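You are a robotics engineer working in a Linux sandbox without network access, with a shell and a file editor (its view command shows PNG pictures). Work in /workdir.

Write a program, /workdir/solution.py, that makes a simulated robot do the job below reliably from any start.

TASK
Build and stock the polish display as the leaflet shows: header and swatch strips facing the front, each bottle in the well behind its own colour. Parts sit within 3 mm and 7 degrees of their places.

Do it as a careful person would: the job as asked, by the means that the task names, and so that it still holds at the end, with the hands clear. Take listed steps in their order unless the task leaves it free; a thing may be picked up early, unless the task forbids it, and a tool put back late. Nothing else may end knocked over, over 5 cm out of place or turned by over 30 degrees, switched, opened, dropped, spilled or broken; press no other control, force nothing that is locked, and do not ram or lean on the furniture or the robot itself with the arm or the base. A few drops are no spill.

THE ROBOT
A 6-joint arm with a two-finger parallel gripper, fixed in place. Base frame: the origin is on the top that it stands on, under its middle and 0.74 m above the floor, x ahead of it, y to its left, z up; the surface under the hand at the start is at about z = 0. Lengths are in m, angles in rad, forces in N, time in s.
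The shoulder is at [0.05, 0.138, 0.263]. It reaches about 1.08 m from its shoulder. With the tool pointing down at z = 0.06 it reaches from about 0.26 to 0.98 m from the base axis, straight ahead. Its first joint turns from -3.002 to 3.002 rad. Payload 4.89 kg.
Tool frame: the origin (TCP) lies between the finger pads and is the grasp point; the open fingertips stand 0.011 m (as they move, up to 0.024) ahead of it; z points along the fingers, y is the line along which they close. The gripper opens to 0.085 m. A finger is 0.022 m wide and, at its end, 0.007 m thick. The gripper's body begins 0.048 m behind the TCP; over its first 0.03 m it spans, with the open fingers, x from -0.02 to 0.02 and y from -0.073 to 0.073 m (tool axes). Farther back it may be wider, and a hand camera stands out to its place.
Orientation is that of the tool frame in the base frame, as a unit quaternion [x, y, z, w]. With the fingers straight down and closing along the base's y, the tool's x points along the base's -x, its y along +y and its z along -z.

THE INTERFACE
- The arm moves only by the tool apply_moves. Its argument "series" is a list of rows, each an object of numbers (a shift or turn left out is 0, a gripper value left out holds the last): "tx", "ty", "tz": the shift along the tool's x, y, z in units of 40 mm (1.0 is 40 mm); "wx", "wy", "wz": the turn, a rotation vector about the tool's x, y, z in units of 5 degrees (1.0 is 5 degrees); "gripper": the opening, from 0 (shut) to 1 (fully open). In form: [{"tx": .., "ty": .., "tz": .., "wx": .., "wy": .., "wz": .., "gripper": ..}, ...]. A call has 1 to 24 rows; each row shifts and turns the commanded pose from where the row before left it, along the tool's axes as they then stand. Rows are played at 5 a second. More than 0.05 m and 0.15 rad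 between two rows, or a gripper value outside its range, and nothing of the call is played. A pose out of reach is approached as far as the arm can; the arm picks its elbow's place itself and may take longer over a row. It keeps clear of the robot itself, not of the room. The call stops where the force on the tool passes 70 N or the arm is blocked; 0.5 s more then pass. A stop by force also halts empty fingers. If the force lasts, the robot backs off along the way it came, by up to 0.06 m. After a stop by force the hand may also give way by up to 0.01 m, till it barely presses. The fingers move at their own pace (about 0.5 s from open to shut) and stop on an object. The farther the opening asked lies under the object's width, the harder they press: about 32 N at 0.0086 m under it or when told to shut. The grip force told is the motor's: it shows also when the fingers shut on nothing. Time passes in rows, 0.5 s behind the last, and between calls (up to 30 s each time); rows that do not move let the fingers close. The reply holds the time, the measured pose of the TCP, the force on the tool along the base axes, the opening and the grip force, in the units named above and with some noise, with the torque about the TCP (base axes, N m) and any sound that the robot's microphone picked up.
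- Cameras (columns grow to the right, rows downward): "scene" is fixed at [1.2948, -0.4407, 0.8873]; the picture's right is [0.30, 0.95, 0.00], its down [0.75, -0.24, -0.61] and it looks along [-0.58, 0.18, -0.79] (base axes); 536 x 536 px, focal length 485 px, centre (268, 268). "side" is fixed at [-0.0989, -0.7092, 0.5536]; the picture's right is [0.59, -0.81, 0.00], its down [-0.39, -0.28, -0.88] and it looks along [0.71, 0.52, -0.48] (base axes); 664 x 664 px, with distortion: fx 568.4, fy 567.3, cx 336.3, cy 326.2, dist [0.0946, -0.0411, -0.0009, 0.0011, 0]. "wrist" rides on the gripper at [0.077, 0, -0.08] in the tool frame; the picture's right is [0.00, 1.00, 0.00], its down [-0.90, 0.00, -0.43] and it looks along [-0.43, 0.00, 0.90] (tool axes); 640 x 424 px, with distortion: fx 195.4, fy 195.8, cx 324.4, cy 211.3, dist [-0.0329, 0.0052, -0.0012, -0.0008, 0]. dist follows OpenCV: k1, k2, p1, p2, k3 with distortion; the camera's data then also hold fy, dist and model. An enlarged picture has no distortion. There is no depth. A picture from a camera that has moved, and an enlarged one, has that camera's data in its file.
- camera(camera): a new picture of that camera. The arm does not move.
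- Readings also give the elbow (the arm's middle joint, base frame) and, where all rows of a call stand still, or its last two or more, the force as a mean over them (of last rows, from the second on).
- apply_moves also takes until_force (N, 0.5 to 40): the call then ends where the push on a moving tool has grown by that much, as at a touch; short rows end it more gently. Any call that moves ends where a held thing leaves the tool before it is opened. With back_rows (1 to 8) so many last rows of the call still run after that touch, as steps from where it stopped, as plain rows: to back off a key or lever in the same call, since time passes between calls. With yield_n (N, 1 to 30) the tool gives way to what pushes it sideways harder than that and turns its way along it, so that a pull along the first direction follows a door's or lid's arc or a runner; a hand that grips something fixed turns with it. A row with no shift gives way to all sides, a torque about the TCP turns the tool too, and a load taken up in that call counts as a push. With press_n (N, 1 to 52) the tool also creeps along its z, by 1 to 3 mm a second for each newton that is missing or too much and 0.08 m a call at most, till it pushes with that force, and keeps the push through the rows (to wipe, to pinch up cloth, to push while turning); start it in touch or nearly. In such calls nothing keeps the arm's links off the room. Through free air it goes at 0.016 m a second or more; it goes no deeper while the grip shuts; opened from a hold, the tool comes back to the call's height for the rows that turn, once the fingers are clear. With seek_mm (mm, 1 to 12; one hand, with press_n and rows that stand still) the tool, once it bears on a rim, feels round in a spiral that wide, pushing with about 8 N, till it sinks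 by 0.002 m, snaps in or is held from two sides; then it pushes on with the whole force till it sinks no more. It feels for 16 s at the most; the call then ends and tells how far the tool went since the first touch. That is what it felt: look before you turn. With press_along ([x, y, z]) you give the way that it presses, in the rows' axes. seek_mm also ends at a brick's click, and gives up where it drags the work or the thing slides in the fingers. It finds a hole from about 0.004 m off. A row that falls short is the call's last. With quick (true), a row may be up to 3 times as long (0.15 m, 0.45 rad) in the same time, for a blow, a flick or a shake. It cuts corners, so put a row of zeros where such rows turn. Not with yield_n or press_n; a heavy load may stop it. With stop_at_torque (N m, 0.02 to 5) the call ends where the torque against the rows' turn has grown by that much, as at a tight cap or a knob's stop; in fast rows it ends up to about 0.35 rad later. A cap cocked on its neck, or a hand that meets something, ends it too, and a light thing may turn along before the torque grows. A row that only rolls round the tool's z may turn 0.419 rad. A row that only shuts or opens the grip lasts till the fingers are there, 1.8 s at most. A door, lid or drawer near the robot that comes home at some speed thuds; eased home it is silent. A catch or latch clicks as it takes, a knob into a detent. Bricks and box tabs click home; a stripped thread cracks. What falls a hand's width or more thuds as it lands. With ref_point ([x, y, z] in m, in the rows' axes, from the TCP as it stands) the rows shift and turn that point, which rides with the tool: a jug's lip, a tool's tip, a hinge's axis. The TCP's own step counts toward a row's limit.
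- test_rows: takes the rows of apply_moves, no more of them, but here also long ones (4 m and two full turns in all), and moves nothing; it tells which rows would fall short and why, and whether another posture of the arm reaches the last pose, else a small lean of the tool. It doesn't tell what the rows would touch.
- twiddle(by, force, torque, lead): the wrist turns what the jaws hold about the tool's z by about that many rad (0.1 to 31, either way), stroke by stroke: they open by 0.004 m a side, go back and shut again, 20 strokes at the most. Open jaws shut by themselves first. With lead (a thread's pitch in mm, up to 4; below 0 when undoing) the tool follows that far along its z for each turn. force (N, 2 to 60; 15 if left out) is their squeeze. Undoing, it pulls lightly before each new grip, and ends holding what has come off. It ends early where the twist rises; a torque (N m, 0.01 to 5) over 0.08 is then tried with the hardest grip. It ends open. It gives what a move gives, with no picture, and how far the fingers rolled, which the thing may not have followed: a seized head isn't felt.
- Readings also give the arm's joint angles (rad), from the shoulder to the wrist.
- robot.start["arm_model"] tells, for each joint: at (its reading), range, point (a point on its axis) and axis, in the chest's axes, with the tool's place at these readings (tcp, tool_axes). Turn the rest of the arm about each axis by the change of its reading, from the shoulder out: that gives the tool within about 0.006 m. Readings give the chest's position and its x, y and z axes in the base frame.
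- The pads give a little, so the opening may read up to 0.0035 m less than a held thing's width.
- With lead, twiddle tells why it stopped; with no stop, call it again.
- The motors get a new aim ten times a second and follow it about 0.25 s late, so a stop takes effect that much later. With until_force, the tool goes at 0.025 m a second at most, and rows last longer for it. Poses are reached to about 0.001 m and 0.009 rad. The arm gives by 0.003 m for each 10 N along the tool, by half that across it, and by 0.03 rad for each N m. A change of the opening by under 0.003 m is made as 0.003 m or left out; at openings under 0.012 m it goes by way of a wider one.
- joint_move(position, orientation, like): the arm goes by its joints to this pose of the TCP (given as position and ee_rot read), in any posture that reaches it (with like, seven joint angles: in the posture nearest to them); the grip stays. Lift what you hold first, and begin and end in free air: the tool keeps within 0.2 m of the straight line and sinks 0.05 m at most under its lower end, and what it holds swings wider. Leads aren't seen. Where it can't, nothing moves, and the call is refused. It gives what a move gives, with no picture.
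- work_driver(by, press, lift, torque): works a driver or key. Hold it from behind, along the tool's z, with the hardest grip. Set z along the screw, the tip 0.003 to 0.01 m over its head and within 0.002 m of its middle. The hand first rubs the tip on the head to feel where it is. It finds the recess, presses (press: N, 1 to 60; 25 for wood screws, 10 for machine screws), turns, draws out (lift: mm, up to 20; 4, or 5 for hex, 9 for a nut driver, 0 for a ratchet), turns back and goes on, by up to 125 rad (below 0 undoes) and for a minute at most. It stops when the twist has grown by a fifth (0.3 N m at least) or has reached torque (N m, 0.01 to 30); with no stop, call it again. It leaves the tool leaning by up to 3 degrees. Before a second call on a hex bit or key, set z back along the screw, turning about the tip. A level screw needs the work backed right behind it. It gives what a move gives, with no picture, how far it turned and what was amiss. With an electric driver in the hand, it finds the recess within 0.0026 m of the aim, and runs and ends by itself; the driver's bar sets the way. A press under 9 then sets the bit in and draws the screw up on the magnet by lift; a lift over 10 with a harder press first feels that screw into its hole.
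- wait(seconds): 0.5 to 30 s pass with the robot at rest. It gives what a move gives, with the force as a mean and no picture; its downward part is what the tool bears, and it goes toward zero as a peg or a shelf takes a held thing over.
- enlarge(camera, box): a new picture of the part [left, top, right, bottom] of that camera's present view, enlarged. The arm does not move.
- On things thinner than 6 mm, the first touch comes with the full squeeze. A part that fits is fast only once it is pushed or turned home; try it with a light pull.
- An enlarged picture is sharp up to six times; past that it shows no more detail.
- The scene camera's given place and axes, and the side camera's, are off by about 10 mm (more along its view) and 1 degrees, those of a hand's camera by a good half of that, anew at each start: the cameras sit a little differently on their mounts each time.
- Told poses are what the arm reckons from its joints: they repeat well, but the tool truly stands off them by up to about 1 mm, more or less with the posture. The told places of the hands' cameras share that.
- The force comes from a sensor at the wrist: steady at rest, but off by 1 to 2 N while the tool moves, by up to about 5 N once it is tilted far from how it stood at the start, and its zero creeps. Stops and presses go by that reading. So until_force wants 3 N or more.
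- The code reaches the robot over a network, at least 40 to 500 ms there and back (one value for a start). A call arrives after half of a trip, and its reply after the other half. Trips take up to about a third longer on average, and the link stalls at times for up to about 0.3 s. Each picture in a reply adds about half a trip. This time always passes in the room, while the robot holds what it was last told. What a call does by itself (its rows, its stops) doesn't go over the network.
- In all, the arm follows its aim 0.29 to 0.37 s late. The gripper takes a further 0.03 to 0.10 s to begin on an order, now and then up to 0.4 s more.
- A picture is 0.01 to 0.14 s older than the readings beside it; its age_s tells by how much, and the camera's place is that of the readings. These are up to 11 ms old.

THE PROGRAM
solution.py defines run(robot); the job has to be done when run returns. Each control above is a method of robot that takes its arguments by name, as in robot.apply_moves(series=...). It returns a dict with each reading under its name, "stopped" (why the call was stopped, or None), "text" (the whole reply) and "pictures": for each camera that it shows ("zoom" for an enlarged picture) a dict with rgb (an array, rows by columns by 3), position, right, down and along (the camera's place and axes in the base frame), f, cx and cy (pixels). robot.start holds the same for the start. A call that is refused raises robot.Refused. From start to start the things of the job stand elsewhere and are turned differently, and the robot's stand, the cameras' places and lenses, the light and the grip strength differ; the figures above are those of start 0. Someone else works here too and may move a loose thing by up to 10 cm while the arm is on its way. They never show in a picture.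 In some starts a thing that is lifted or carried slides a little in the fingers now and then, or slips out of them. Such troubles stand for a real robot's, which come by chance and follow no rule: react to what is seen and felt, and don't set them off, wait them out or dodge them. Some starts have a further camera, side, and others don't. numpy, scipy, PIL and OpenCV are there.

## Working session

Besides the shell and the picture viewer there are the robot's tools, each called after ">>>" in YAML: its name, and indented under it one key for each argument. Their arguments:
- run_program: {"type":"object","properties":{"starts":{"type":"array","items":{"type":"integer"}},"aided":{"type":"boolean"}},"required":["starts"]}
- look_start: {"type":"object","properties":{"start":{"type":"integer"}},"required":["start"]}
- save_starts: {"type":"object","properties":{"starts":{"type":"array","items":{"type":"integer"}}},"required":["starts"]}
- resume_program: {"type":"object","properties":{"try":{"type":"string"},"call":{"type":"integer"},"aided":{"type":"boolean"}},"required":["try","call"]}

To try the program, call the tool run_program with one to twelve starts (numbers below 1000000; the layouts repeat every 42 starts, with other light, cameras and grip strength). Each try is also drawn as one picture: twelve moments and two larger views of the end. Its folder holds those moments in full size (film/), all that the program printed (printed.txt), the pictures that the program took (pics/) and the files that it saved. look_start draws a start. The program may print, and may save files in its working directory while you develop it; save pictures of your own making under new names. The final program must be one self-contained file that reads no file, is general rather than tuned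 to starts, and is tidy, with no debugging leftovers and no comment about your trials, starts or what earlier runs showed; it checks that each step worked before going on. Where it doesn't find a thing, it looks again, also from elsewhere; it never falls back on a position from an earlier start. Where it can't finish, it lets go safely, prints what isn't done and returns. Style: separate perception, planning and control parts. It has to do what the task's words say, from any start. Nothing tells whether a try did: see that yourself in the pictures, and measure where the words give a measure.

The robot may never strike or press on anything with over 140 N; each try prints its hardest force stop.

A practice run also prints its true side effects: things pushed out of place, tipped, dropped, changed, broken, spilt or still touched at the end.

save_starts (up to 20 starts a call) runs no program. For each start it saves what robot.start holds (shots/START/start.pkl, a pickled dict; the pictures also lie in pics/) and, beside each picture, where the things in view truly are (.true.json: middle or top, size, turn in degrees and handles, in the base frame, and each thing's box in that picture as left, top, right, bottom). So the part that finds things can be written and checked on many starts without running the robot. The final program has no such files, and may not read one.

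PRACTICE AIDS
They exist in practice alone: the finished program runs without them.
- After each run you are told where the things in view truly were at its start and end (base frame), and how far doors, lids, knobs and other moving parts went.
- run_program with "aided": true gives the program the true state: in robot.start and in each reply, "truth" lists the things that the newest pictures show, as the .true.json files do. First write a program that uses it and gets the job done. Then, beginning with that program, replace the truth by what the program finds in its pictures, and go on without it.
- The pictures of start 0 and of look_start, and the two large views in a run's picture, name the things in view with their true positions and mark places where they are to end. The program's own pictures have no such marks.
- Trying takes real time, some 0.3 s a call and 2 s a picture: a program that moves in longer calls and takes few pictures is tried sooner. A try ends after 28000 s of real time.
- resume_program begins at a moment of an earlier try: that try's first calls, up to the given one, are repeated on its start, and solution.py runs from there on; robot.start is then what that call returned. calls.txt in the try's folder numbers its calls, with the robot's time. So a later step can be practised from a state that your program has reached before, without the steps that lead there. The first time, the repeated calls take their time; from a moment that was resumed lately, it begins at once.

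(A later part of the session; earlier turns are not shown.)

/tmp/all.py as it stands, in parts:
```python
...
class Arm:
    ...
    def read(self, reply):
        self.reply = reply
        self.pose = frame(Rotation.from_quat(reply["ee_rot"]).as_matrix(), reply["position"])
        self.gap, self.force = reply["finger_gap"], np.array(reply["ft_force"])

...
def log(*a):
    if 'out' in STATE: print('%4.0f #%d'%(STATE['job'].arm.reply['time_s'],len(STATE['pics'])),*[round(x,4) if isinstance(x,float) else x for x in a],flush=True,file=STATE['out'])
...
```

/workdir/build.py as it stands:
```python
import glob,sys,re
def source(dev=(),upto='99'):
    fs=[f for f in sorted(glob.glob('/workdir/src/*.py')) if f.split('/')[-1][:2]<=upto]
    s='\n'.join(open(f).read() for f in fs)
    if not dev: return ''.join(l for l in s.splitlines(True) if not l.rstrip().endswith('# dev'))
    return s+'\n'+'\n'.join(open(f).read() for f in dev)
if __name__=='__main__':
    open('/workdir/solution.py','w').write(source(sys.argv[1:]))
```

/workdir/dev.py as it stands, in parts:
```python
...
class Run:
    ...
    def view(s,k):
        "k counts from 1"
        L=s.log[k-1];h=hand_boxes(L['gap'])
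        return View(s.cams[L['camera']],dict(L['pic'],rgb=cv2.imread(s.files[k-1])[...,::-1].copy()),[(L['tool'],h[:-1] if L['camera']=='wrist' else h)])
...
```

```bash
cd /workdir && cat src/55_steps* src/60_arm* src/70_job*
```

```text
# ----------------------------------------------------------------------------
# Planning: where to look, the leaflet's steps, grasps and the ways into the seats
# ----------------------------------------------------------------------------
def circle(centre, radius, height=0.03):
    return np.c_[ring(*centre[:2], radius)[:, :2], np.full(20, height)]


def viewpoints(eye, target, mount, now, headings=range(0, 360, 20), roll=0):
    """Tool poses that put the wrist camera at the eye, with the target clear of the fingers; handiest first."""
    sight, options = np.subtract(target, eye), []
    for heading in headings:
        tilt = np.degrees(np.arctan2(sight @ pose(yaw=heading)[:3, 0], -sight[2])) + 7
        T = tool_pose(eye, heading, tilt, roll) @ pose(-mount[:3, 3])
        if in_reach(T):
            options.append((abs(tilt) + 0.1 * np.degrees(abs(posture(T)[0][5] - posture(now)[0][5])), T))
    return [T for _, T in sorted(options, key=lambda option: option[0])[:4]]


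def zones_round(base, onlooker):
    """Middles of the patches of table to search: first those beside the base and on the onlooker's side of it."""
    front = np.sign(apply(inv(base), onlooker)[1])
    spots = [(0, 0.13), (-0.33, 0.1), (0.33, 0.1), (0, -0.15), (-0.33, -0.2), (0.33, -0.2),
             (0, 0.42), (-0.33, 0.4), (0.33, 0.4), (-0.6, 0), (0.6, 0)]
    centres = [apply(base, (x, front * y, 0)) for x, y in spots]
    return [c for c in centres if 0.15 < np.hypot(*c[:2]) < 1.15]


ROWS = [pose((0, -0.066, 0.006)), pose((0, -0.010, 0.0552)), pose((0, 0.046, 0.090))]
ROW_NAMES = ("bottom", "middle", "top")


class Step:
    """One part to fit: its place in the base's frame, and the earlier steps whose parts bear it."""

    def __init__(self, name, kind, place, bearers=()):
        self.name, self.kind, self.place, self.bearers, self.part = name, kind, place, bearers, None

    @property
    def done(self):
        return self.part is not None and self.part.place is not None

    def seat(self, base):
        """The place in the robot's frame, following the play of the parts that bear it."""
        if not self.bearers:
            return base @ self.place
        ends = apply(base, [(x / 1000, *self.place[1:3, 3]) for x in SIDES_X])
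        moved = np.array([apply(step.part.pose @ inv(base @ step.place), end)
                          for step, end in zip((self.bearers[0], self.bearers[-1]), ends)])
        turn = np.degrees(np.cross(unit(ends[1] - ends[0]), unit(moved[1] - moved[0]))[2])
        return pose(moved.mean(0), turn) @ pose(-ends.mean(0)) @ base @ self.place


def leaflet_steps():
    """All steps in the leaflet's order; rows run from the bottom up, wells from left to right."""
    sides = [Step(f"{name} side", SIDES, pose((x / 1000, 0.028, 0.006), 90))
             for name, x in zip(("left", "right"), SIDES_X)]
    tiers = [Step(f"{name} tier", TIERS, row, sides) for name, row in zip(ROW_NAMES[1:], ROWS[1:])]
    rows = list(zip(ROW_NAMES, ROWS, ([], tiers[:1], tiers[1:])))
    strips = [Step(f"{name} strip", STRIPS, row @ pose((0, -0.019, 0.006)), tier) for name, row, tier in rows]
    bottles = [Step(f"bottle {k} of the {name} row", BOTTLES, row @ pose((x / 1000, 0.007, 0.004)), tier)
               for name, row, tier in rows for k, x in enumerate(WELLS_X, 1)]
    return [*sides, *tiers, *strips, *bottles, Step("header", HEADERS, pose((0, 0.084, 0.086)), sides)]


def strips_by_row(strips):
    """Cream, silver and gold, told apart by how yellow they are."""
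    silver, cream, gold = sorted(strips, key=lambda part: part.colour[0] - part.colour[2])
    return cream, silver, gold


def grasp_pose(kind, spot, heading, tilt):
    """The tool's pose in the part's frame that puts the lowest corner of the fingertips at the spot."""
    tips = tool_pose((spot[0], 0, spot[1] + 0.011 * np.sin(np.radians(abs(tilt)))), heading, tilt)
    return tips @ pose((0, 0, -finger_tip(kind.width)))


def grasps(part, seat, solids):
    """Ways to take a part that also suit its seat, best first: (part's pose, tool on the part, turn at the seat).

    A bottle is round, so it may be taken from any side and set down either way across its row.
    """
    kind, options = part.kind, []
    spins, seat_turns = (range(0, 360, 15), (-90, 90)) if kind is BOTTLES else ((0,), (0,))
    for (k, spot), heading, tilt, spin in product(enumerate(kind.spots), (0,) if kind is BOTTLES else (0, 180),
                                                  range(-35, 46, 5), spins):
        G, start = grasp_pose(kind, spot, heading, tilt), part.pose @ pose(yaw=spin)
        if in_reach(start @ G) and in_reach(raised(start @ G, 0.08)):
            q = posture(start @ G)[0]
            strain = 40 * max(0, q[2] - 2.35) + 100 * max(0, 0.5 - q[2]) + 2 * abs(q[5]) * (kind is BOTTLES)
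            options.append((abs(tilt - kind.tilt) + max(0, -tilt) + 12 * k + strain, G, start))
    options.sort(key=lambda option: option[0])
    hand, tried = skin(hand_boxes(kind.opening)), set()
    for margin in (0.006, 0.002, -0.003):
        for k, (_, G, start) in enumerate(options):
            if k in tried or clearance(start @ G, hand, solids) < margin:
                continue
            rooms = {turn: clearance(seat @ pose(yaw=turn) @ G, hand, solids) for turn in seat_turns
                     if all(in_reach(raised(seat @ pose(yaw=turn) @ G, z)) for z in (0, kind.hover))}
            if rooms and max(rooms.values()) > margin:
                tried.add(k)
                yield start, G, pose(yaw=max(rooms, key=rooms.get))


def way_in(kind, end):
    """A part's poses in its seat's frame, from just over the seat to a firm push into it.

    Sides and strips fit their slots closely end to end. They dip one end in short
    of the slot's end, slide up against it, and only then lower the other end.
    """
    half = kind.shape.bounds[1, 0]

    def at(height, out=0.0, dip=0.0, back=0.0):
        corner = pose((end * half, 0, 0))
        return pose((end * out / 1000, back / 1000, height / 1000)) @ corner @ pose(pitch=end * dip) @ inv(corner)

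    if kind in (SIDES, STRIPS):
        depth, low, dip = (14, 8.5, 4.0) if kind is SIDES else (8, 3, 2.6)
        stops = [at(depth + 4, -2.5, dip), at(low, -2.5, dip), at(low, 1.2, dip), at(low, 1.2), at(low - 1)]
    elif kind is TIERS:
        stops = [at(40, back=-3), at(19, back=-3), at(16)]
    else:
        stops = [at(15 if kind is BOTTLES else 38)]
    poses, foot = stops[:1], corners(kind.shape.bounds)
    for A, B in zip(stops, [*stops[1:], at(-4)]):
        count = int(np.ceil(np.abs(apply(B, foot) - apply(A, foot)).max() / 0.0025))
        poses += [A @ twist(as_twist(inv(A) @ B) * k / count) for k in range(1, count + 1)]
    return poses

# ----------------------------------------------------------------------------
# Control: the arm, the gripper and the cameras
# ----------------------------------------------------------------------------
class Arm:
    """Follows lists of tool poses and keeps the latest readings."""

    def __init__(self, robot):
        self.robot = robot
        self.read(robot.start)
        self.aim = self.pose

    def read(self, reply):
        self.reply = reply
        self.pose = frame(Rotation.from_quat(reply["ee_rot"]).as_matrix(), reply["position"])
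        self.gap, self.force = reply["finger_gap"], np.array(reply["ft_force"])

    @staticmethod
    def rows(start, poses):
        units = np.repeat([0.04, np.radians(5)], 3)
        return [dict(zip(("tx", "ty", "tz", "wx", "wy", "wz"), (as_twist(inv(A) @ B) / units).tolist()))
                for A, B in zip([start, *poses], poses)]

    def can_follow(self, poses):
        """The robot's own word on whether it reaches these poses in turn."""
        picked = poses[::-int(np.ceil(len(poses) / 24))][::-1]
        try:
            return "fall short" not in self.robot.test_rows(series=self.rows(self.aim, picked))["text"]
        except self.robot.Refused:
            return False

    def follow(self, poses, gap=None, **guard):
        """Goes through the poses, one a row. False if something stopped it."""
        for k in range(0, len(poses), 24):
            series = self.rows(self.aim, poses[k:k + 24])
            if gap is not None:
                series[0]["gripper"] = gap / 0.085
            self.read(self.robot.apply_moves(series=series, **guard))
            if self.reply["stopped"]:
                self.aim = self.pose
                return False
            self.aim = poses[k:k + 24][-1]
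        return True

    def settle(self):
        """Lets the arm come to rest in free air, and drops any drift of the aim from the readings."""
        self.read(self.robot.wait(seconds=0.5))
        distance, angle = apart(self.aim, self.pose)
        if distance > 0.001 or angle > 0.5:
            self.aim = self.pose

    def go(self, goal, **guard):
        return self.follow(leg(self.aim, goal), **guard)

    def feel(self, goal, force, step):
        """Creeps to the goal. False if the push grew by the force before that."""
        count = int(np.ceil(apart(self.aim, goal)[0] / step)) or 1
        line = np.linspace(self.aim[:3, 3], goal[:3, 3], count + 1)[1:]
        return self.follow([frame(goal[:3, :3], xyz) for xyz in line], until_force=force)

    def seek(self, force=10, radius=4):
        """Lets the robot feel round for a seat straight below the tool."""
        self.follow([self.aim] * 3, press_n=force, seek_mm=radius, press_along=(-self.aim[2, :3]).tolist())
        self.aim = self.pose

    def grip(self, gap):
        self.follow([self.aim], gap)


class Eyes:
    """Takes pictures of given points."""

    def __init__(self, robot, arm):
        self.robot, self.arm = robot, arm
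        self.cameras = {name: Camera(name, picture) for name, picture in robot.start["pictures"].items()}
        self.wrist = self.cameras["wrist"]
        self.fixed = [name for name in self.cameras if name != "wrist"]
        self.mount = inv(arm.pose) @ self.wrist.told

    def look(self, points, name="wrist"):
        """A list with a picture of the points, empty if the camera does not face them."""
        camera, hand = self.cameras[name], hand_boxes(self.arm.gap)
        on_hand = camera is self.wrist
        told = self.arm.pose @ self.mount if on_hand else camera.told
        window = camera.window(told, points)
        if window is None:
            return []
        picture = self.robot.enlarge(camera=name, box=window)["pictures"]["zoom"]
        picture = dict(picture, position=told[:3, 3])
        return [View(camera, picture, [(self.arm.pose, hand[:-1] if on_hand else hand)])]

    def look_fixed(self, points):
        return [view for name in self.fixed for view in self.look(points, name)]

# ----------------------------------------------------------------------------
# The job
# ----------------------------------------------------------------------------
class Setback(Exception):
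    """A step did not work."""


class Lost(Setback):
    """A part is not where it was thought to be."""


class Job:
    def __init__(self, robot):
        self.arm = Arm(robot)
        self.eyes = Eyes(robot, self.arm)
        self.world = World()
        self.steps = leaflet_steps()
        self.held = self.hold = self.origin = None

    # -- getting about -------------------------------------------------------
    def move(self, poses, gap=None):
        if not self.arm.follow(poses, gap):
            self.check_grip()
            raise Setback("a move was stopped: " + self.arm.reply["stopped"])

    def travel(self, goal, gap=None):
        points = skin(hand_boxes(max(self.arm.gap, gap or 0)), 0.012)
        if self.held:
            points = np.vstack([points, apply(self.hold, skin(self.held.shape.boxes, 0.012))])
        for path in islice(routes(self.arm.aim, goal, points, self.world.solids(self.held)), 12):
            if self.arm.can_follow(path):
                self.move(path, gap)
                return self.arm.settle()
        raise Setback("there is no clear way")

    def rise(self, height):
        self.move(leg(self.arm.aim, raised(self.arm.aim, height), 0.02))
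        self.arm.settle()

    def stand(self, eye, target, **choices):
        """Puts the wrist camera at the eye, facing the target; False if it cannot get there."""
        for T in viewpoints(eye, target, self.eyes.mount, self.arm.aim, **choices):
            with suppress(Setback):
                self.travel(T)
                return True
        return False

    # -- finding things ------------------------------------------------------
    def scan(self, centre, radius, turn=0.0, base_views=None):
        """Pictures of a patch of table from two opposite sides."""
        views, across = [], (self.world.base.pose @ pose(yaw=turn))[:3, 1]
        for side in (-1, 1):
            eye = np.array([*centre[:2], 0.41]) + side * 0.15 * across
            inward = unit((SHOULDER - eye) * [1, 1, 0]) * np.sign(np.hypot(*(eye - SHOULDER)[:2]) - 0.55)
            if any(self.stand(eye + pull * inward, (*centre[:2], 0.03)) for pull in (0, 0.06, 0.12, 0.18)):
                views += self.eyes.look(circle(centre, radius))
                if base_views is not None:
                    base_views += self.eyes.look(self.world.base.extent())
        return views

    def base_guesses(self):
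        for name in self.eyes.fixed:
            views = self.eyes.look(circle((0.55, 0), 0.7), name)
            yield from (part.pose[:3, 3] for part in self.world.find_base(views, (0.55, 0), 0.55)[:1])
        for bearing, distance in product((0, -35, 35, -70, 70), (0.5, 0.8)):
            yield apply(pose(yaw=bearing), (distance, 0, 0))

    def view_base(self, centre, turn, ahead, height, roll=0):
        heading = np.degrees(np.arctan2(centre[1], centre[0] - SHOULDER[0])) + 20 + turn
        return self.stand(apply(pose(centre, heading), (ahead, 0, height)), centre, headings=[heading], roll=roll)

    def find_base(self):
        """Finds the base and gives pictures of it from two sides."""
        world, eyes = self.world, self.eyes
        for guess in self.base_guesses():
            if not self.view_base(guess, 0, 0.05, 0.41):
                continue
            found = world.find_base(eyes.look(circle(guess, 0.26)), guess, 0.18)
            if found:
                world.base = found[0]
                views = eyes.look(world.base.extent(0.02))
                if self.view_base(world.base.pose[:3, 3], 180, 0.06, 0.41):
                    views += eyes.look(world.base.extent(0.03))
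                if world.adjust_wrist(views):
                    world.base.place = np.eye(4)
                    world.parts.append(world.base)
                    return views
                eyes.wrist.error = np.eye(4)
        raise Setback("the base was not found")

    def gather(self, wanted, zones, least, gone=(), base_views=None):
        """Searches zone after zone, so many at least, for parts of the wanted kinds."""
        sightings, found = [], []
        for count, (centre, radius, turn) in enumerate(zones, 1):
            views = self.scan(centre, radius, turn, base_views)
            if base_views:
                self.world.adjust_wrist(base_views)
            for kind in LOOSE_KINDS:
                if views and kind in wanted:
                    sightings += self.world.sight(views, kind, centre, radius)
            found = self.world.choose(sightings, wanted, gone)
            log("zone", centre, len(views), [(p.kind.name, round(p.support, 2)) for p in found])  # dev
            if count >= least and len(found) == len(wanted):
                break
        return found

    def survey(self):
        """Finds all the parts and the leaflet, and adjusts the cameras to them."""
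        world, eyes = self.world, self.eyes
        self.rise(max(0.0, 0.34 - self.arm.aim[2, 3]))
        base_views = self.find_base()
        leaflet_views = eyes.look(circle(world.base.pose[:3, 3], 0.36, 0.1))
        centres = zones_round(world.base.pose, eyes.cameras["scene"].told[:3, 3])
        zones = [(c, 0.26, turn) for part, turn in ((centres[:3], 0), (centres, 60)) for c in part]
        wanted = [step.kind for step in self.steps]
        world.parts += self.gather(wanted, zones, 3, base_views=base_views)
        groups = [[p for p in world.parts if p.kind in kinds] for kinds in ((BASES, STRIPS), (BOTTLES,), (SIDES, TIERS, HEADERS))]
        fixed_views = {name: [view for group in groups if group
                              for view in eyes.look(np.vstack([p.extent(0.04) for p in group]), name)]
                       for name in eyes.fixed}
        eyes.fixed = [name for name in eyes.fixed if world.adjust_fixed(fixed_views[name])]
        world.find_leaflet(leaflet_views + eyes.look_fixed(circle(world.base.pose[:3, 3], 0.36, 0.1)))
        for turn, ahead, height, roll in ((180, -0.08, 0.25, 0), (90, 0.07, 0.26, 18), (0, -0.08, 0.24, 0)):
            if self.view_base(world.base.pose[:3, 3], turn, ahead, height, roll):
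                base_views += eyes.look(world.base.extent())
        world.adjust_wrist(base_views)
        for part in world.parts[1:]:
            world.study(part)
        eyes.fixed = [name for name in eyes.fixed if world.adjust_fixed(fixed_views[name])]
        for part in world.parts[1:]:
            world.study(part, [view for name in eyes.fixed for view in fixed_views[name]])

    def find_again(self, part):
        """Looks for a part that has gone, round its last place and then farther off."""
        world, last = self.world, part.pose[:3, 3]
        zones = [(last, 0.17, 0), (last, 0.24, 60), *((c, 0.26, 0) for c in zones_round(world.base.pose, last)[:6])]
        for found in self.gather([part.kind], zones, 1, [part]):
            part.pose, part.views = found.pose, found.views
            world.study(part, self.eyes.look_fixed(part.extent(0.02)))
            return True
        return False

    def find_display(self):
        for turn in (0, 60):
            if self.world.find_display(self.scan(self.world.base.pose[:3, 3], 0.3, turn)):
                return
        raise Setback("the display was not found")

    def read_swatches(self, strips):
        """The swatches' colours, row by row, seen from the front."""
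        base, views = self.world.base.pose, []
        points = np.vstack([p.extent() for p in strips])
        for eye in ((0, -0.22, 0.27), (0, -0.17, 0.33), (0.08, -0.15, 0.38), (-0.08, -0.15, 0.38)):
            if self.stand(apply(base, eye), points.mean(0)):
                views += self.eyes.look(points)
                colours = np.vstack([swatch_colours(views, p.pose, self.world.blockers(p)) for p in strips])
                if np.isfinite(colours).all():
                    return colours
        raise Setback("the swatches could not be read")

    # -- handling ------------------------------------------------------------
    def check_grip(self):
        """Raises Lost if the fingers do not stand at the width of the part that they should hold."""
        if self.held and abs(self.arm.gap - self.held.kind.width) > 0.003:
            self.held.pose = self.arm.pose @ self.hold
            kind, self.held = self.held.kind, None
            self.arm.grip(max(kind.opening, self.arm.gap + 0.01))
            self.arm.go(raised(self.arm.aim, 0.05))
            raise Lost("it is not in the fingers")

    def pick(self, step):
        """Takes the step's part. Gives the turn with which it is to be seated."""
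        arm, part, kind = self.arm, step.part, step.kind
        for start, G, turn in islice(grasps(part, step.seat(self.world.base.pose), self.world.solids(part)), 60):
            above = part.shape.bounds[1, 2] - apply(G, Z * finger_tip(kind.width))[2] + 0.025
            if arm.can_follow([*leg(arm.aim, raised(start @ G, 0.2)), start @ G]):
                break
        else:
            raise Setback("there is no way to take it")
        part.pose = start
        log("pick", step.name, ps(part.pose), "grasp", ps(G), yaw_of(turn))  # dev
        self.travel(raised(part.pose @ G, above), kind.opening)
        if not self.world.confirm(part, self.eyes.look(part.extent())):
            raise Lost("it was moved")
        goal = part.pose @ G
        self.move(leg(arm.aim, raised(goal, above - 0.02)))
        if not arm.feel(goal, 6, 0.005) and apart(arm.pose, goal)[0] > 0.003:
            self.rise(above)
            raise Lost("the fingers met something beside it")
        arm.settle()
        self.hold = inv(G @ twist(as_twist(inv(goal) @ arm.pose) * [1, 0, 1, 0, 1, 0]))
        arm.grip(0)
        self.held, self.origin = part, part.pose
        self.check_grip()
        self.rise(0.03)
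        self.check_grip()
        return turn

    def line_up(self, step, turn):
        """Hovers over the seat and measures both it and the held part. Gives the seat."""
        arm, world, part = self.arm, self.world, self.held
        for _ in range(3):
            self.travel(raised(step.seat(world.base.pose) @ turn @ inv(self.hold), part.kind.hover))
            self.check_grip()
            part.pose = arm.pose @ self.hold
            views = self.eyes.look(world.base.extent()) + self.eyes.look(part.extent())
            if world.track_display(views):
                break
            self.find_display()
        else:
            raise Setback("the display is not seen clearly")
        pads = arm.pose @ pose((0, 0, finger_tip(arm.gap) - 0.012))
        seen = world.track_held(part, views[-1:] + self.eyes.look_fixed(part.extent(0.02)), pads)
        log("  in hand", ps(inv(arm.pose @ self.hold) @ part.pose), round(part.support, 2))  # dev
        truth_log(self, part)  # dev
        if not seen:
            raise Setback("the part is not seen in the fingers")
        self.hold = inv(arm.pose) @ part.pose
        for bearer in step.bearers:
            world.track_play(bearer.part, views)
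        return step.seat(world.base.pose) @ turn

    def insert(self, seat, attempt):
        """Lowers the held part into its seat; True if it got to the bottom."""
        arm, kind = self.arm, self.held.kind
        end = np.sign(self.hold[0, 0]) * (-1) ** attempt
        path = [seat @ T @ inv(self.hold) for T in way_in(kind, end)]

        def height():
            return apply(inv(seat) @ arm.pose @ self.hold, np.zeros(3))[2]

        self.move(leg(arm.aim, frame(path[0][:3, :3], (*path[0][:2, 3], arm.aim[2, 3]))))
        if arm.feel(path[0], 6, 0.02):
            arm.follow(path[1:], until_force=12)
            log("  down", ps(inv(seat) @ arm.pose @ self.hold), arm.force, arm.reply["ft_torque"], (arm.reply["stopped"] or "")[:18])  # dev
            if height() > 0.002 and attempt and kind is not BOTTLES:
                arm.seek()
                log("  seek", ps(inv(seat) @ arm.pose @ self.hold), arm.force, arm.reply["ft_torque"])  # dev
        self.check_grip()
        return height() < 0.002

    def release(self, T):
        """Lets go of the held part, which is thought to stand at T, and lifts the fingers off it."""
        arm, part = self.arm, self.held
        arm.aim = arm.pose
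        arm.grip(part.kind.opening)
        part.pose, self.held = T, None
        self.rise(0.055)

    def check_seated(self, step, views):
        part = step.part
        seen = self.world.track_released(part, views + self.eyes.look_fixed(part.extent(0.02)))
        height, shift, angle = self.world.misfit(part, step.place)
        log("  seated", ps(inv(self.world.base.pose @ step.place) @ part.pose), round(part.support, 2), np.array([height * 1000, shift * 1000, angle]))  # dev
        truth_log(self, part)  # dev
        if not seen:
            raise Lost("it is not seen at its place")
        if height > 0.003 or shift > 0.0028 or angle > 5:
            raise Setback("it does not sit right")
        part.place = step.place

    def put(self, step, turn):
        for attempt in range(5):
            seat = self.line_up(step, turn)
            if self.insert(seat, attempt):
                self.release(seat)
                views = self.eyes.look(self.world.base.extent()) + self.eyes.look(step.part.extent())
                self.world.track_display(views)
                step.part.pose = step.seat(self.world.base.pose) @ turn
                return self.check_seated(step, views[-1:])
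            self.rise(max(0.01, raised(seat @ inv(self.hold), step.kind.hover)[2, 3] - self.arm.aim[2, 3]))
        raise Setback("it does not go in")

    def put_back(self):
        """Sets the held part down where it was taken from."""
        with suppress(Setback):
            self.travel(raised(self.origin @ inv(self.hold), 0.04))
            self.insert(self.origin, 1)
        if self.held:
            self.arm.feel(raised(self.arm.aim, -self.arm.aim[2, 3]), 5, 0.01)
            self.release(self.arm.pose @ self.hold)

    def install(self, step):
        """Does one step, with a few tries."""
        for _ in range(4):
            try:
                return self.put(step, self.pick(step))
            except Setback as setback:
                print(f"{step.name}: {setback}")
                log("SETBACK", step.name, setback, self.arm.reply["text"][:500].replace("\n", " | "))  # dev
                if self.held:
                    self.put_back()
                if isinstance(setback, Lost) and not self.find_again(step.part):
                    return

    # -- the leaflet's steps -------------------------------------------------
    def steps_for(self, kind):
        return [step for step in self.steps if step.kind is kind]

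    def assign(self, kind):
        """Gives each step of this kind its part."""
        steps, parts = self.steps_for(kind), self.world.loose(kind)
        if len(parts) < len(steps):
            raise Setback(f"only {len(parts)} of {len(steps)} of the kind '{kind.name}' were found")
        if kind is STRIPS:
            parts = strips_by_row(parts)
        elif kind is BOTTLES:
            swatches = self.read_swatches([step.part for step in self.steps_for(STRIPS)])
            STATE["colours"] = (swatches, [p.colour for p in parts])  # dev
            parts = [parts[k] for k in match_colours(swatches, [p.colour for p in parts])]
        else:
            parts.sort(key=lambda p: np.hypot(*p.pose[:2, 3]))
        for step, part in zip(steps, parts):
            step.part = part

    def build(self):
        self.survey()
        for kind in (SIDES, TIERS, STRIPS, BOTTLES, HEADERS):
            self.assign(kind)
            for step in self.steps_for(kind):
                self.install(step)
                if not step.done and kind is not BOTTLES:
                    raise Setback(f"the {step.name} is not in its place")


def run(robot):
    job = Job(robot)
    job = DEV(job, robot)  # dev
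    try:
        job.build()
    except Setback as setback:
        print("Stopped:", setback)
        log("STOPPED", setback)  # dev
    with suppress(Setback):
        job.rise(max(0.0, 0.36 - job.arm.aim[2, 3]))
    undone = [step.name for step in job.steps if not step.done]
    print("Not done: " + ", ".join(undone) if undone else "The display is built and stocked.")
    FINISH(job)  # dev
```

```bash
cd /workdir && cat runs/016_start33/log.txt | cut -c1-200; ls runs/016_start33 runs/016_start33/film
```

```text
  27 #9 zone [ 0.69 -0.4   0.  ] 2 [('side', 0.56), ('strip', 0.7), ('strip', 0.69), ('strip', 0.45)]
  44 #13 zone [ 1.02 -0.37  0.  ] 2 [('header', 0.62), ('side', 0.56), ('side', 0.53), ('tier', 0.52), ('tier', 0.5), ('strip', 0.7), ('strip', 0.69), ('strip', 0.47)]
  58 #17 zone [ 0.36 -0.37  0.  ] 2 [('header', 0.62), ('side', 0.56), ('side', 0.53), ('tier', 0.52), ('tier', 0.5), ('bottle', 0.63), ('bottle', 0.63), ('bottle', 0.62), ('bottle', 0.62), ('bottle',
  90 #28   contrast header [0.57  nan]
  90 #28   contrast strip [0.72 0.15]
  90 #28   contrast strip [0.68 0.05]
  90 #28   contrast strip [ nan 0.05]
  90 #28   contrast header [0.67  nan]
  90 #28   contrast strip [0.94 0.14]
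  90 #28   contrast strip [0.86 0.05]
  90 #28   contrast strip [ nan 0.04]
  90 #28 SURVEY base (690.9 -270.8 0.0 | -179.8 0.0 0.0) 0.49 leaflet ('(97.2 -140.9 3.3 | 175.1 0.1 -29.7)', 0.45) ['scene', 'side']
  90 #28   cam scene [ -3.38  -3.4  -21.97  -0.31   0.61   0.16]
  90 #28   cam wrist [ 0.53  2.5   5.97 -0.23  0.35 -0.46]
  90 #28   cam side [-4.18 -0.53 -8.08  0.22 -0.5  -0.24]
  90 #28   part header (981.5 -218.3 4.1 | -2.5 -0.2 -0.4) 0.52  header [-0.4   0.76 -0.05] yaw 0.5 tilt 0
  90 #28   part side (926.8 -268.7 4.9 | -2.8 -0.5 0.1) 0.36  stepped [ 2.61  0.93 -0.95] yaw 0.8 tilt 0
  90 #28   part side (1026.6 -325.6 4.5 | -2.4 -0.1 -0.1) 0.51  stepped [-0.53  0.51 -0.47] yaw 0.4 tilt 0
  90 #28   part tier (970.5 -473.4 16.9 | -2.4 -0.1 -0.1) 0.61  display [-0.53  0.39 -0.91] yaw 0.4 tilt 0
  90 #28   part tier (973.9 -390.4 16.9 | -2.4 -0.1 -0.1) 0.59  display [ 0.06  0.41 -0.87] yaw 0.4 tilt 0
  90 #28   part bottle (307.9 -439.5 3.1 | -0.6 0.2 -0.1) 0.68 [-0.28 -0.86 -1.36] orange [-0.01  0.49  0.87] yaw 2.6 tilt 0
  90 #28   part bottle (303.7 -295.2 3.0 | 0.8 0.2 0.1) 0.66 [-1.25 -0.69 -1.24] green [0.16 0.25 0.96] yaw 1.2 tilt 0
  90 #28   part bottle (305.9 -367.4 3.1 | 0.2 0.2 0.0) 0.68 [-1.35 -1.03 -0.52] blue [0.04 0.38 0.88] yaw 1.8 tilt 0
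  90 #28   part bottle (227.9 -369.6 2.9 | -0.1 0.0 0.1) 0.68 [-0.27 -0.39 -1.38] yellow [0.1  0.62 1.11] yaw 2.1 tilt 0
  90 #28   part bottle (391.1 -228.7 3.1 | 0.8 0.0 0.1) 0.69 [-0.3  -0.78 -0.56] pink [-0.12  0.75  0.89] yaw 161.2 tilt 0
  90 #28   part bottle (384.3 -365.1 3.2 | 0.3 -0.1 -0.0) 0.65 [-1.01 -1.27 -1.38]
  90 #28   part bottle (230.0 -441.7 2.9 | -1.3 0.1 -0.0) 0.67 [-0.24 -0.24 -0.24]
  90 #28   part bottle (301.9 -223.1 2.9 | 0.6 0.0 0.1) 0.64 [-0.36 -0.53 -0.7 ]
  90 #28   part bottle (223.7 -225.5 3.0 | -0.8 0.1 0.1) 0.63 [-0.52 -1.45 -1.39] red [0.22 0.54 1.03] yaw 2.8 tilt 0
  90 #28   part bottle (386.3 -437.2 3.2 | -0.5 0.0 0.0) 0.64 [-0.91 -1.26 -0.67] purple [-0.26  0.22  0.77] yaw 2.5 tilt 0
  90 #28   part bottle (382.1 -292.8 3.2 | 0.8 -0.1 0.2) 0.6 [-1.49 -1.47 -1.44]
  90 #28   part bottle (225.9 -297.5 2.9 | -0.0 -0.0 0.1) 0.63 [-1.38 -0.49 -0.48] teal [0.1  0.57 1.11] yaw 2.0 tilt 0
  90 #28   part strip (640.5 -408.7 4.0 | 1.5 -0.1 0.3) 0.63 [-0.72 -0.77 -0.9 ] cream [-0.41  0.81  0.53] yaw -0.5 tilt 0
  90 #28   part strip (641.4 -442.9 4.0 | 1.5 -0.1 -0.1) 0.63 [-0.9  -1.07 -1.64]
  90 #28   part strip (994.5 -445.0 5.2 | -2.5 -0.1 0.4) 0.43 [nan nan nan]
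  90 #28 pick left side (926.8 -268.7 4.9 | -2.8 -0.5 0.1) grasp (1.8 0.0 95.6 | 0.0 -5.0 180.0) 0.0
 100 #29   confirm (3.0 0.4 0.0 | 0.4 -0.0 -0.0) 0.68
 110 #29 SETBACK left side it is not in the fingers time_s: 110.5 | position: [0.9302, -0.2684, 0.1811] | ee_rot: [0.999, -0.019, 0.05, 0.0] | ft_force: [-0.5, -0.4, -0.3] | ft_torque: [0.06, -0.09, -
 118 #31 zone [ 0.93 -0.27  0.04] 2 [('side', 0.57)]
 118 #33 pick left side (928.9 -267.3 4.3 | -2.6 -0.1 0.2) grasp (-0.3 0.0 96.3 | 0.0 -10.0 180.0) 0.0
 122 #34   confirm (0.2 -0.2 0.0 | 0.1 0.0 -0.0) 0.64
 146 #36   display (0.3 0.1 0.0 | 0.0 0.0 -0.0) 0.48
 146 #38   in hand (0.1 0.4 -0.1 | 0.1 0.1 0.3) 0.6
 146 #38     truth stepped [-1.09 -0.05  0.21] yaw -0.3 tilt 0
 153 #38   down (0.3 1.0 0.1 | 0.1 -0.2 0.2) [-2.5  1.4  7.3] [-0.4, -0.03, -0.06] 
 157 #40   display (-0.1 -0.2 0.0 | -0.0 -0.0 0.0) 0.51
 157 #42   seated (0.1 0.5 0.0 | 0.0 0.0 0.1) 0.61 [0.05 0.38 0.13]
 157 #42     truth stepped [-0.57 -0.05 -0.18] yaw -0.2 tilt 0
 157 #42 pick right side (1026.6 -325.6 4.5 | -2.4 -0.1 -0.1) grasp (-10.2 -0.0 96.6 | 180.0 35.0 180.0) 0.0
 165 #43   confirm (-1.2 0.5 -0.0 | 0.1 -0.0 0.0) 0.64
 183 #45   display (0.1 -0.5 0.0 | 0.2 -0.0 0.0) 0.46
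 183 #47   in hand (1.6 0.4 -0.8 | 0.1 -0.1 0.2) 0.62
 183 #47     truth stepped [-0.6  -0.44  0.14] yaw -0.3 tilt 0
 191 #47   down (0.2 0.8 -0.4 | -0.1 -0.1 -0.0) [-2.4 -0.2  5.2] [0.03, -0.09, 0.15] 
 195 #49   display (0.0 -0.3 0.0 | -0.0 -0.0 0.0) 0.45
 195 #51   seated (0.6 0.5 -0.4 | -0.1 0.0 0.0) 0.64 [-0.39  0.84  0.07]
 195 #51     truth stepped [-1.04 -0.08  0.29] yaw -0.2 tilt 0
 195 #51 pick middle tier (973.9 -390.4 16.9 | -2.4 -0.1 -0.1) grasp (-8.8 0.0 24.9 | 0.0 -25.0 180.0) 0.0
 206 #52   confirm (0.0 0.2 -0.5 | -0.0 0.0 -0.0) 0.55
 223 #54   display (0.5 0.5 0.1 | -0.3 0.0 0.0) 0.53
 223 #56   in hand (-0.5 -0.0 -7.7 | 0.1 1.1 0.0) 0.57
 223 #56     truth display [-0.33 -0.28  0.56] yaw 0.2 tilt 1
 223 #56   play side (0.1 0.5 0.0 | 0.0 0.0 0.1) 0.0
 223 #56   play side (0.5 0.4 -0.4 | -0.0 0.0 0.0) 0.56
 232 #56   down (-0.7 -0.3 -0.7 | 0.2 0.1 -0.1) [-0.6  1.8  4.1] [0.01, 0.22, -0.03] 
 236 #58   display (-0.2 0.1 0.0 | 0.1 0.0 0.0) 0.49
 236 #60   seated (-0.9 0.3 -0.5 | 0.1 0.0 0.0) 0.61 [-0.42  1.08  0.13]
 236 #60     truth display [0.14 0.19 0.11] yaw -0.2 tilt 0
 236 #60 pick top tier (970.5 -473.4 16.9 | -2.4 -0.1 -0.1) grasp (-30.4 0.0 24.9 | 0.0 -30.0 180.0) 0.0
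 247 #61   confirm (-0.1 0.3 -0.5 | 0.0 0.0 -0.0) 0.53
 265 #63   display (0.3 -0.2 -0.1 | 0.0 0.0 0.0) 0.4
 265 #65   in hand (-0.6 0.3 -0.2 | 0.4 -0.1 -0.0) 0.56
 265 #65     truth display [ 0.05 -0.35 -0.23] yaw -0.3 tilt 0
 265 #65   play side (0.1 0.4 0.0 | 0.1 -0.0 0.1) 0.24
 265 #65   play side (0.5 0.6 -0.4 | -0.1 0.0 0.0) 0.37
 274 #65   down (0.1 -0.1 2.5 | 0.3 -0.6 0.3) [ 0.8 -0.4 -0.3] [0.12, 0.39, -0.02] stopped in row 19:
 279 #67   display (-0.2 -0.0 -0.0 | -0.0 0.0 0.0) 0.41
 279 #69   in hand (-0.0 -0.1 -2.7 | -0.2 0.6 -0.1) 0.56
 279 #69     truth display [-0.3  -0.13  0.4 ] yaw 0.2 tilt 1
 279 #69   play side (0.0 0.5 0.0 | 0.1 -0.0 0.1) 0.32
 279 #69   play side (0.4 0.5 -0.4 | -0.2 -0.0 0.0) 0.4
 287 #69   down (-0.6 0.2 -0.2 | -0.0 -0.2 -0.1) [0.1 1.3 7.4] [0.07, 0.21, -0.05] 
 292 #71   display (-0.1 -0.1 0.0 | 0.0 0.0 0.0) 0.51
 292 #73   seated (-0.4 0.7 -0.3 | 0.1 0.0 -0.0) 0.57 [-0.29  0.85  0.12]
 292 #73     truth display [-0.38  0.15  0.11] yaw -0.2 tilt 0
 292 #73 pick bottom strip (641.4 -442.9 4.0 | 1.5 -0.1 -0.1) grasp (-4.3 0.0 39.3 | 0.0 -10.0 180.0) 0.0
 302 #74   confirm (-0.3 -0.0 0.0 | -0.0 0.0 0.0) 0.86
 320 #76   display (0.2 0.0 0.1 | -0.1 -0.0 0.0) 0.48
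 320 #78   in hand (-0.6 0.1 -0.4 | 0.1 0.2 0.2) 0.75
 327 #78   down (0.2 0.4 -0.6 | 0.1 0.1 0.2) [-2.3  1.2  7. ] [0.03, -0.37, 0.07] 
 332 #80   display (0.1 -0.1 0.0 | -0.0 0.0 0.0) 0.49
 332 #82   seated (-0.2 0.3 -0.8 | 0.0 0.0 0.3) 0.72 [-0.73  0.83  0.27]
 332 #82 SETBACK middle strip there is no way to take it time_s: 331.8 | position: [0.6939, -0.1856, 0.1037] | ee_rot: [0.002, 0.996, -0.001, -0.086] | ft_force: [-0.2, -0.3, -0.9] | mean force: [-0.4
 332 #82 SETBACK middle strip there is no way to take it time_s: 331.8 | position: [0.6939, -0.1856, 0.1037] | ee_rot: [0.002, 0.996, -0.001, -0.086] | ft_force: [-0.2, -0.3, -0.9] | mean force: [-0.4
 332 #82 SETBACK middle strip there is no way to take it time_s: 331.8 | position: [0.6939, -0.1856, 0.1037] | ee_rot: [0.002, 0.996, -0.001, -0.086] | ft_force: [-0.2, -0.3, -0.9] | mean force: [-0.4
 332 #82 SETBACK middle strip there is no way to take it time_s: 331.8 | position: [0.6939, -0.1856, 0.1037] | ee_rot: [0.002, 0.996, -0.001, -0.086] | ft_force: [-0.2, -0.3, -0.9] | mean force: [-0.4
 332 #82 STOPPED the middle strip is not in its place
 339 #82 END ['middle strip', 'top strip', 'bottle 1 of the bottom row', 'bottle 2 of the bottom row', 'bottle 3 of the bottom row', 'bottle 4 of the bottom row', 'bottle 1 of the middle row', 'bottle
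runs/016_start33:
calls.txt
film
film.png
log.pkl
log.txt
pics
printed.txt
solution.py

runs/016_start33/film:
00_0s.png
01_23s.png
02_49s.png
03_68s.png
04_89s.png
05_108s.png
06_138s.png
07_164s.png
08_194s.png
09_231s.png
10_291s.png
11_339s.png
```

```bash
cd /workdir && cat > /tmp/a1.py <<'E'
exec(open('/workdir/dev.py').read())
ims=[]
for name in ('016_start33','016_start13'):
    R=Run(name)
    print([(k+1,L['tag'],L['camera']) for k,L in enumerate(R.log[:30])])
    ims.append(np.hstack([cv2.resize(R.view(k).rgb,(800,int(800*R.view(k).rgb.shape[0]/R.view(k).rgb.shape[1]))) [:530] if R.view(k).rgb.shape[0]/R.view(k).rgb.shape[1]>=0.6625 else np.pad(cv2.resize(R.view(k).rgb,(800,int(800*R.view(k).rgb.shape[0]/R.view(k).rgb.shape[1]))),((0,530-int(800*R.view(k).rgb.shape[0]/R.view(k).rgb.shape[1])),(0,0),(0,0))) for k in (6,8)]))
    print([R.view(k).rgb.shape for k in (6,8)])
cv2.imwrite('/tmp/m.png',np.vstack(ims)[...,::-1])
E
python /tmp/a1.py; head -c 3000 runs/016_start13/log.txt | cut -c1-220; cat vv.py
```

```text
[(1, 'base_guesses', 'scene'), (2, 'find_base', 'wrist'), (3, 'find_base', 'wrist'), (4, 'find_base', 'wrist'), (5, 'survey', 'wrist'), (6, 'scan', 'wrist'), (7, 'scan', 'wrist'), (8, 'scan', 'wrist'), (9, 'scan', 'wrist'), (10, 'scan', 'wrist'), (11, 'scan', 'wrist'), (12, 'scan', 'wrist'), (13, 'scan', 'wrist'), (14, 'scan', 'wrist'), (15, 'scan', 'wrist'), (16, 'scan', 'wrist'), (17, 'scan', 'wrist'), (18, 'survey', 'scene'), (19, 'survey', 'scene'), (20, 'survey', 'scene'), (21, 'survey', 'side'), (22, 'survey', 'side'), (23, 'survey', 'side'), (24, 'survey', 'scene'), (25, 'survey', 'side'), (26, 'survey', 'wrist'), (27, 'survey', 'wrist'), (28, 'survey', 'wrist'), (29, 'pick', 'wrist'), (30, 'scan', 'wrist')]
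[(422, 640, 3), (422, 640, 3)]
[(1, 'base_guesses', 'scene'), (2, 'find_base', 'wrist'), (3, 'find_base', 'wrist'), (4, 'find_base', 'wrist'), (5, 'survey', 'wrist'), (6, 'scan', 'wrist'), (7, 'scan', 'wrist'), (8, 'scan', 'wrist'), (9, 'scan', 'wrist'), (10, 'scan', 'wrist'), (11, 'scan', 'wrist'), (12, 'scan', 'wrist'), (13, 'scan', 'wrist'), (14, 'scan', 'wrist'), (15, 'scan', 'wrist'), (16, 'scan', 'wrist'), (17, 'scan', 'wrist'), (18, 'survey', 'scene'), (19, 'survey', 'scene'), (20, 'survey', 'scene'), (21, 'survey', 'side'), (22, 'survey', 'side'), (23, 'survey', 'side'), (24, 'survey', 'scene'), (25, 'survey', 'side'), (26, 'survey', 'wrist'), (27, 'survey', 'wrist'), (28, 'survey', 'wrist'), (29, 'pick', 'wrist'), (30, 'line_up', 'wrist')]
[(422, 640, 3), (422, 640, 3)]
  28 #9 zone [ 0.65 -0.35 -0.  ] 2 [('bottle', 0.5), ('strip', 0.67), ('strip', 0.63), ('strip', 0.54)]
  41 #13 zone [ 0.32 -0.35 -0.  ] 2 [('bottle', 0.62), ('bottle', 0.61), ('bottle', 0.6), ('bottle', 0.58), ('bottle', 0.57), ('bottle', 0.56), ('bottle', 0.54), ('bottle', 0.54), ('bottle', 0.54), ('bottle', 0.52), ('bo
  57 #17 zone [ 0.98 -0.28 -0.  ] 2 [('header', 0.56), ('side', 0.52), ('side', 0.49), ('tier', 0.53), ('tier', 0.52), ('bottle', 0.62), ('bottle', 0.61), ('bottle', 0.6), ('bottle', 0.58), ('bottle', 0.57), ('bottle', 0
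  90 #28   contrast header [0.4 nan]
  90 #28   contrast strip [ nan 0.05]
  90 #28   contrast strip [0.65 0.08]
  90 #28   contrast strip [ nan 0.01]
  90 #28   contrast header [0.58  nan]
  90 #28   contrast strip [0.98 0.06]
  90 #28   contrast strip [0.91 0.08]
  90 #28   contrast strip [0.56 0.02]
  90 #28 SURVEY base (638.8 -216.8 0.6 | 6.3 0.1 -0.0) 0.46 leaflet ('(16.3 161.0 1.4 | -13.8 -0.9 -29.9)', 0.38) ['scene', 'side']
  90 #28   cam scene [ 2.88  4.65  3.83  0.33 -0.62  0.3 ]
  90 #28   cam wrist [ 0.22  3.18 -8.16 -0.54  0.13  0.04]
  90 #28   cam side [-2.04 -0.68  0.63 -0.06  0.77  0.  ]
  90 #28   part header (949.3 -155.0 3.8 | 1.7 -0.2 -0.3) 0.54  header [-0.16 -0.27  0.23] yaw 0.3 tilt 0
  90 #28   part side (1002.3 -259.1 3.9 | 1.8 -0.1 0.0) 0.48  stepped [-0.19  0.2   0.07] yaw 0.2 tilt 0
  90 #28   part side (900.6 -208.0 4.1 | 2.3 -0.1 0.8) 0.47  stepped [-0.6  -0.15 -0.09] yaw -0.3 tilt 0
  90 #28   part tier (956.8 -411.0 16.4 | 1.7 -0.0 0.0) 0.58  display [-0.78  1.03 -0.44] yaw 0.3 tilt 0
  90 #28   part tier (923.6 -343.9 16.4 | 2.2 -0.1 0.1) 0.56  display [-0.57  0.89 -0.45] yaw -0.2 tilt 0
  90 #28   part bottle (255.3 -306.9 3.7 | 0.2 0.1 0.0) 0.64 [-0.36 -0.49 -1.47] yellow [-0.29 -0.11  0.25] yaw -0.2 tilt 0
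  90 #28   part bottle (333.6 -378.5 3.8 | 0.5 0.1 0.0) 0.66 [-0.35 -0.93 -1.45] orange [0.31 0.49 0.15] yaw -0.5 tilt 0
  90 #28   part bottle (255.7 -379.1 3.7 | 0.5 0.1 -0.0) 0.64 [-0.28 -0.29 -0.3 ]
  90 #28   part bottle (254.9 -234.8 3.9 | 0.3 0.1 0.1) 0.64 [-1.46 -0.55 -0.56] teal [ 0.09 -0.16  0.05] yaw -0.3 tilt 0
  90 #28   part bottle (411.6 -306.0 3.9 | 0.3 -0.2 0.1) 0.6 [-1.07 -1.33 -1.46]
  90 #28   part bottle (411.1 -233.8 4.0 | -0.0 -0.1 0.1) 0.57 [-1.56 -1.56 -1.53]
  90 #28   part bottle (325.3 -146.2 3.8 | -0.6 0.0 0.1) 0.62 [-0.46 -0.64 -0.82]
  90 #28   part bottle (333.0 -234.2 4.0 | -0.2 -0.0 0.2) 0.65 [-1.34 -0.78 -1.34] green [0.07 0.3  0.03] yaw 0.2 tilt 0
  90 #28   part bottle (254.5 -162.5 3.8 | 1.4 0.1 0.1) 0.6 [-0.64 -1.62 -1.56] red [-0.5  -0.36  0.16] yaw -1.4 tilt 0
  90 #28   part bottle (333.3 -306.3 3.8 | -0.4 0.0 0.1) 0.61 [-1.41 -1.1  -0.61] blue [-0.36  0.4   0.15] yaw 0.4 tilt 0
  90 #28   
import pickle,sys,cv2,numpy as np
def sheet(ims,cols,out='/tmp/m.png',scale=1.0,labels=None):
    o=[]
    H=max(i.shape[0] for i in ims);W=max(i.shape[1] for i in ims)
    for k,im in enumerate(ims):
        c=np.zeros((H,W,3),np.uint8);c[:im.shape[0],:im.shape[1]]=im
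        if scale!=1:c=cv2.resize(c,None,fx=scale,fy=scale,interpolation=cv2.INTER_AREA if scale<1 else cv2.INTER_CUBIC)
        if labels is not None: cv2.putText(c,str(labels[k]),(3,16),0,0.55,(255,0,0),2)
        o.append(c)
    while len(o)%cols:o.append(o[0]*0)
    cv2.imwrite(out,np.vstack([np.hstack(o[i:i+cols]) for i in range(0,len(o),cols)])[...,::-1])
if __name__=='__main__':
    V=pickle.load(open(sys.argv[1],'rb'))
    idx=eval(sys.argv[2])
    sheet([V[i]['pic']['rgb'] for i in idx],int(sys.argv[3]),scale=float(sys.argv[4]),labels=[f"{i} {V[i]['tag']}" for i in idx])
```

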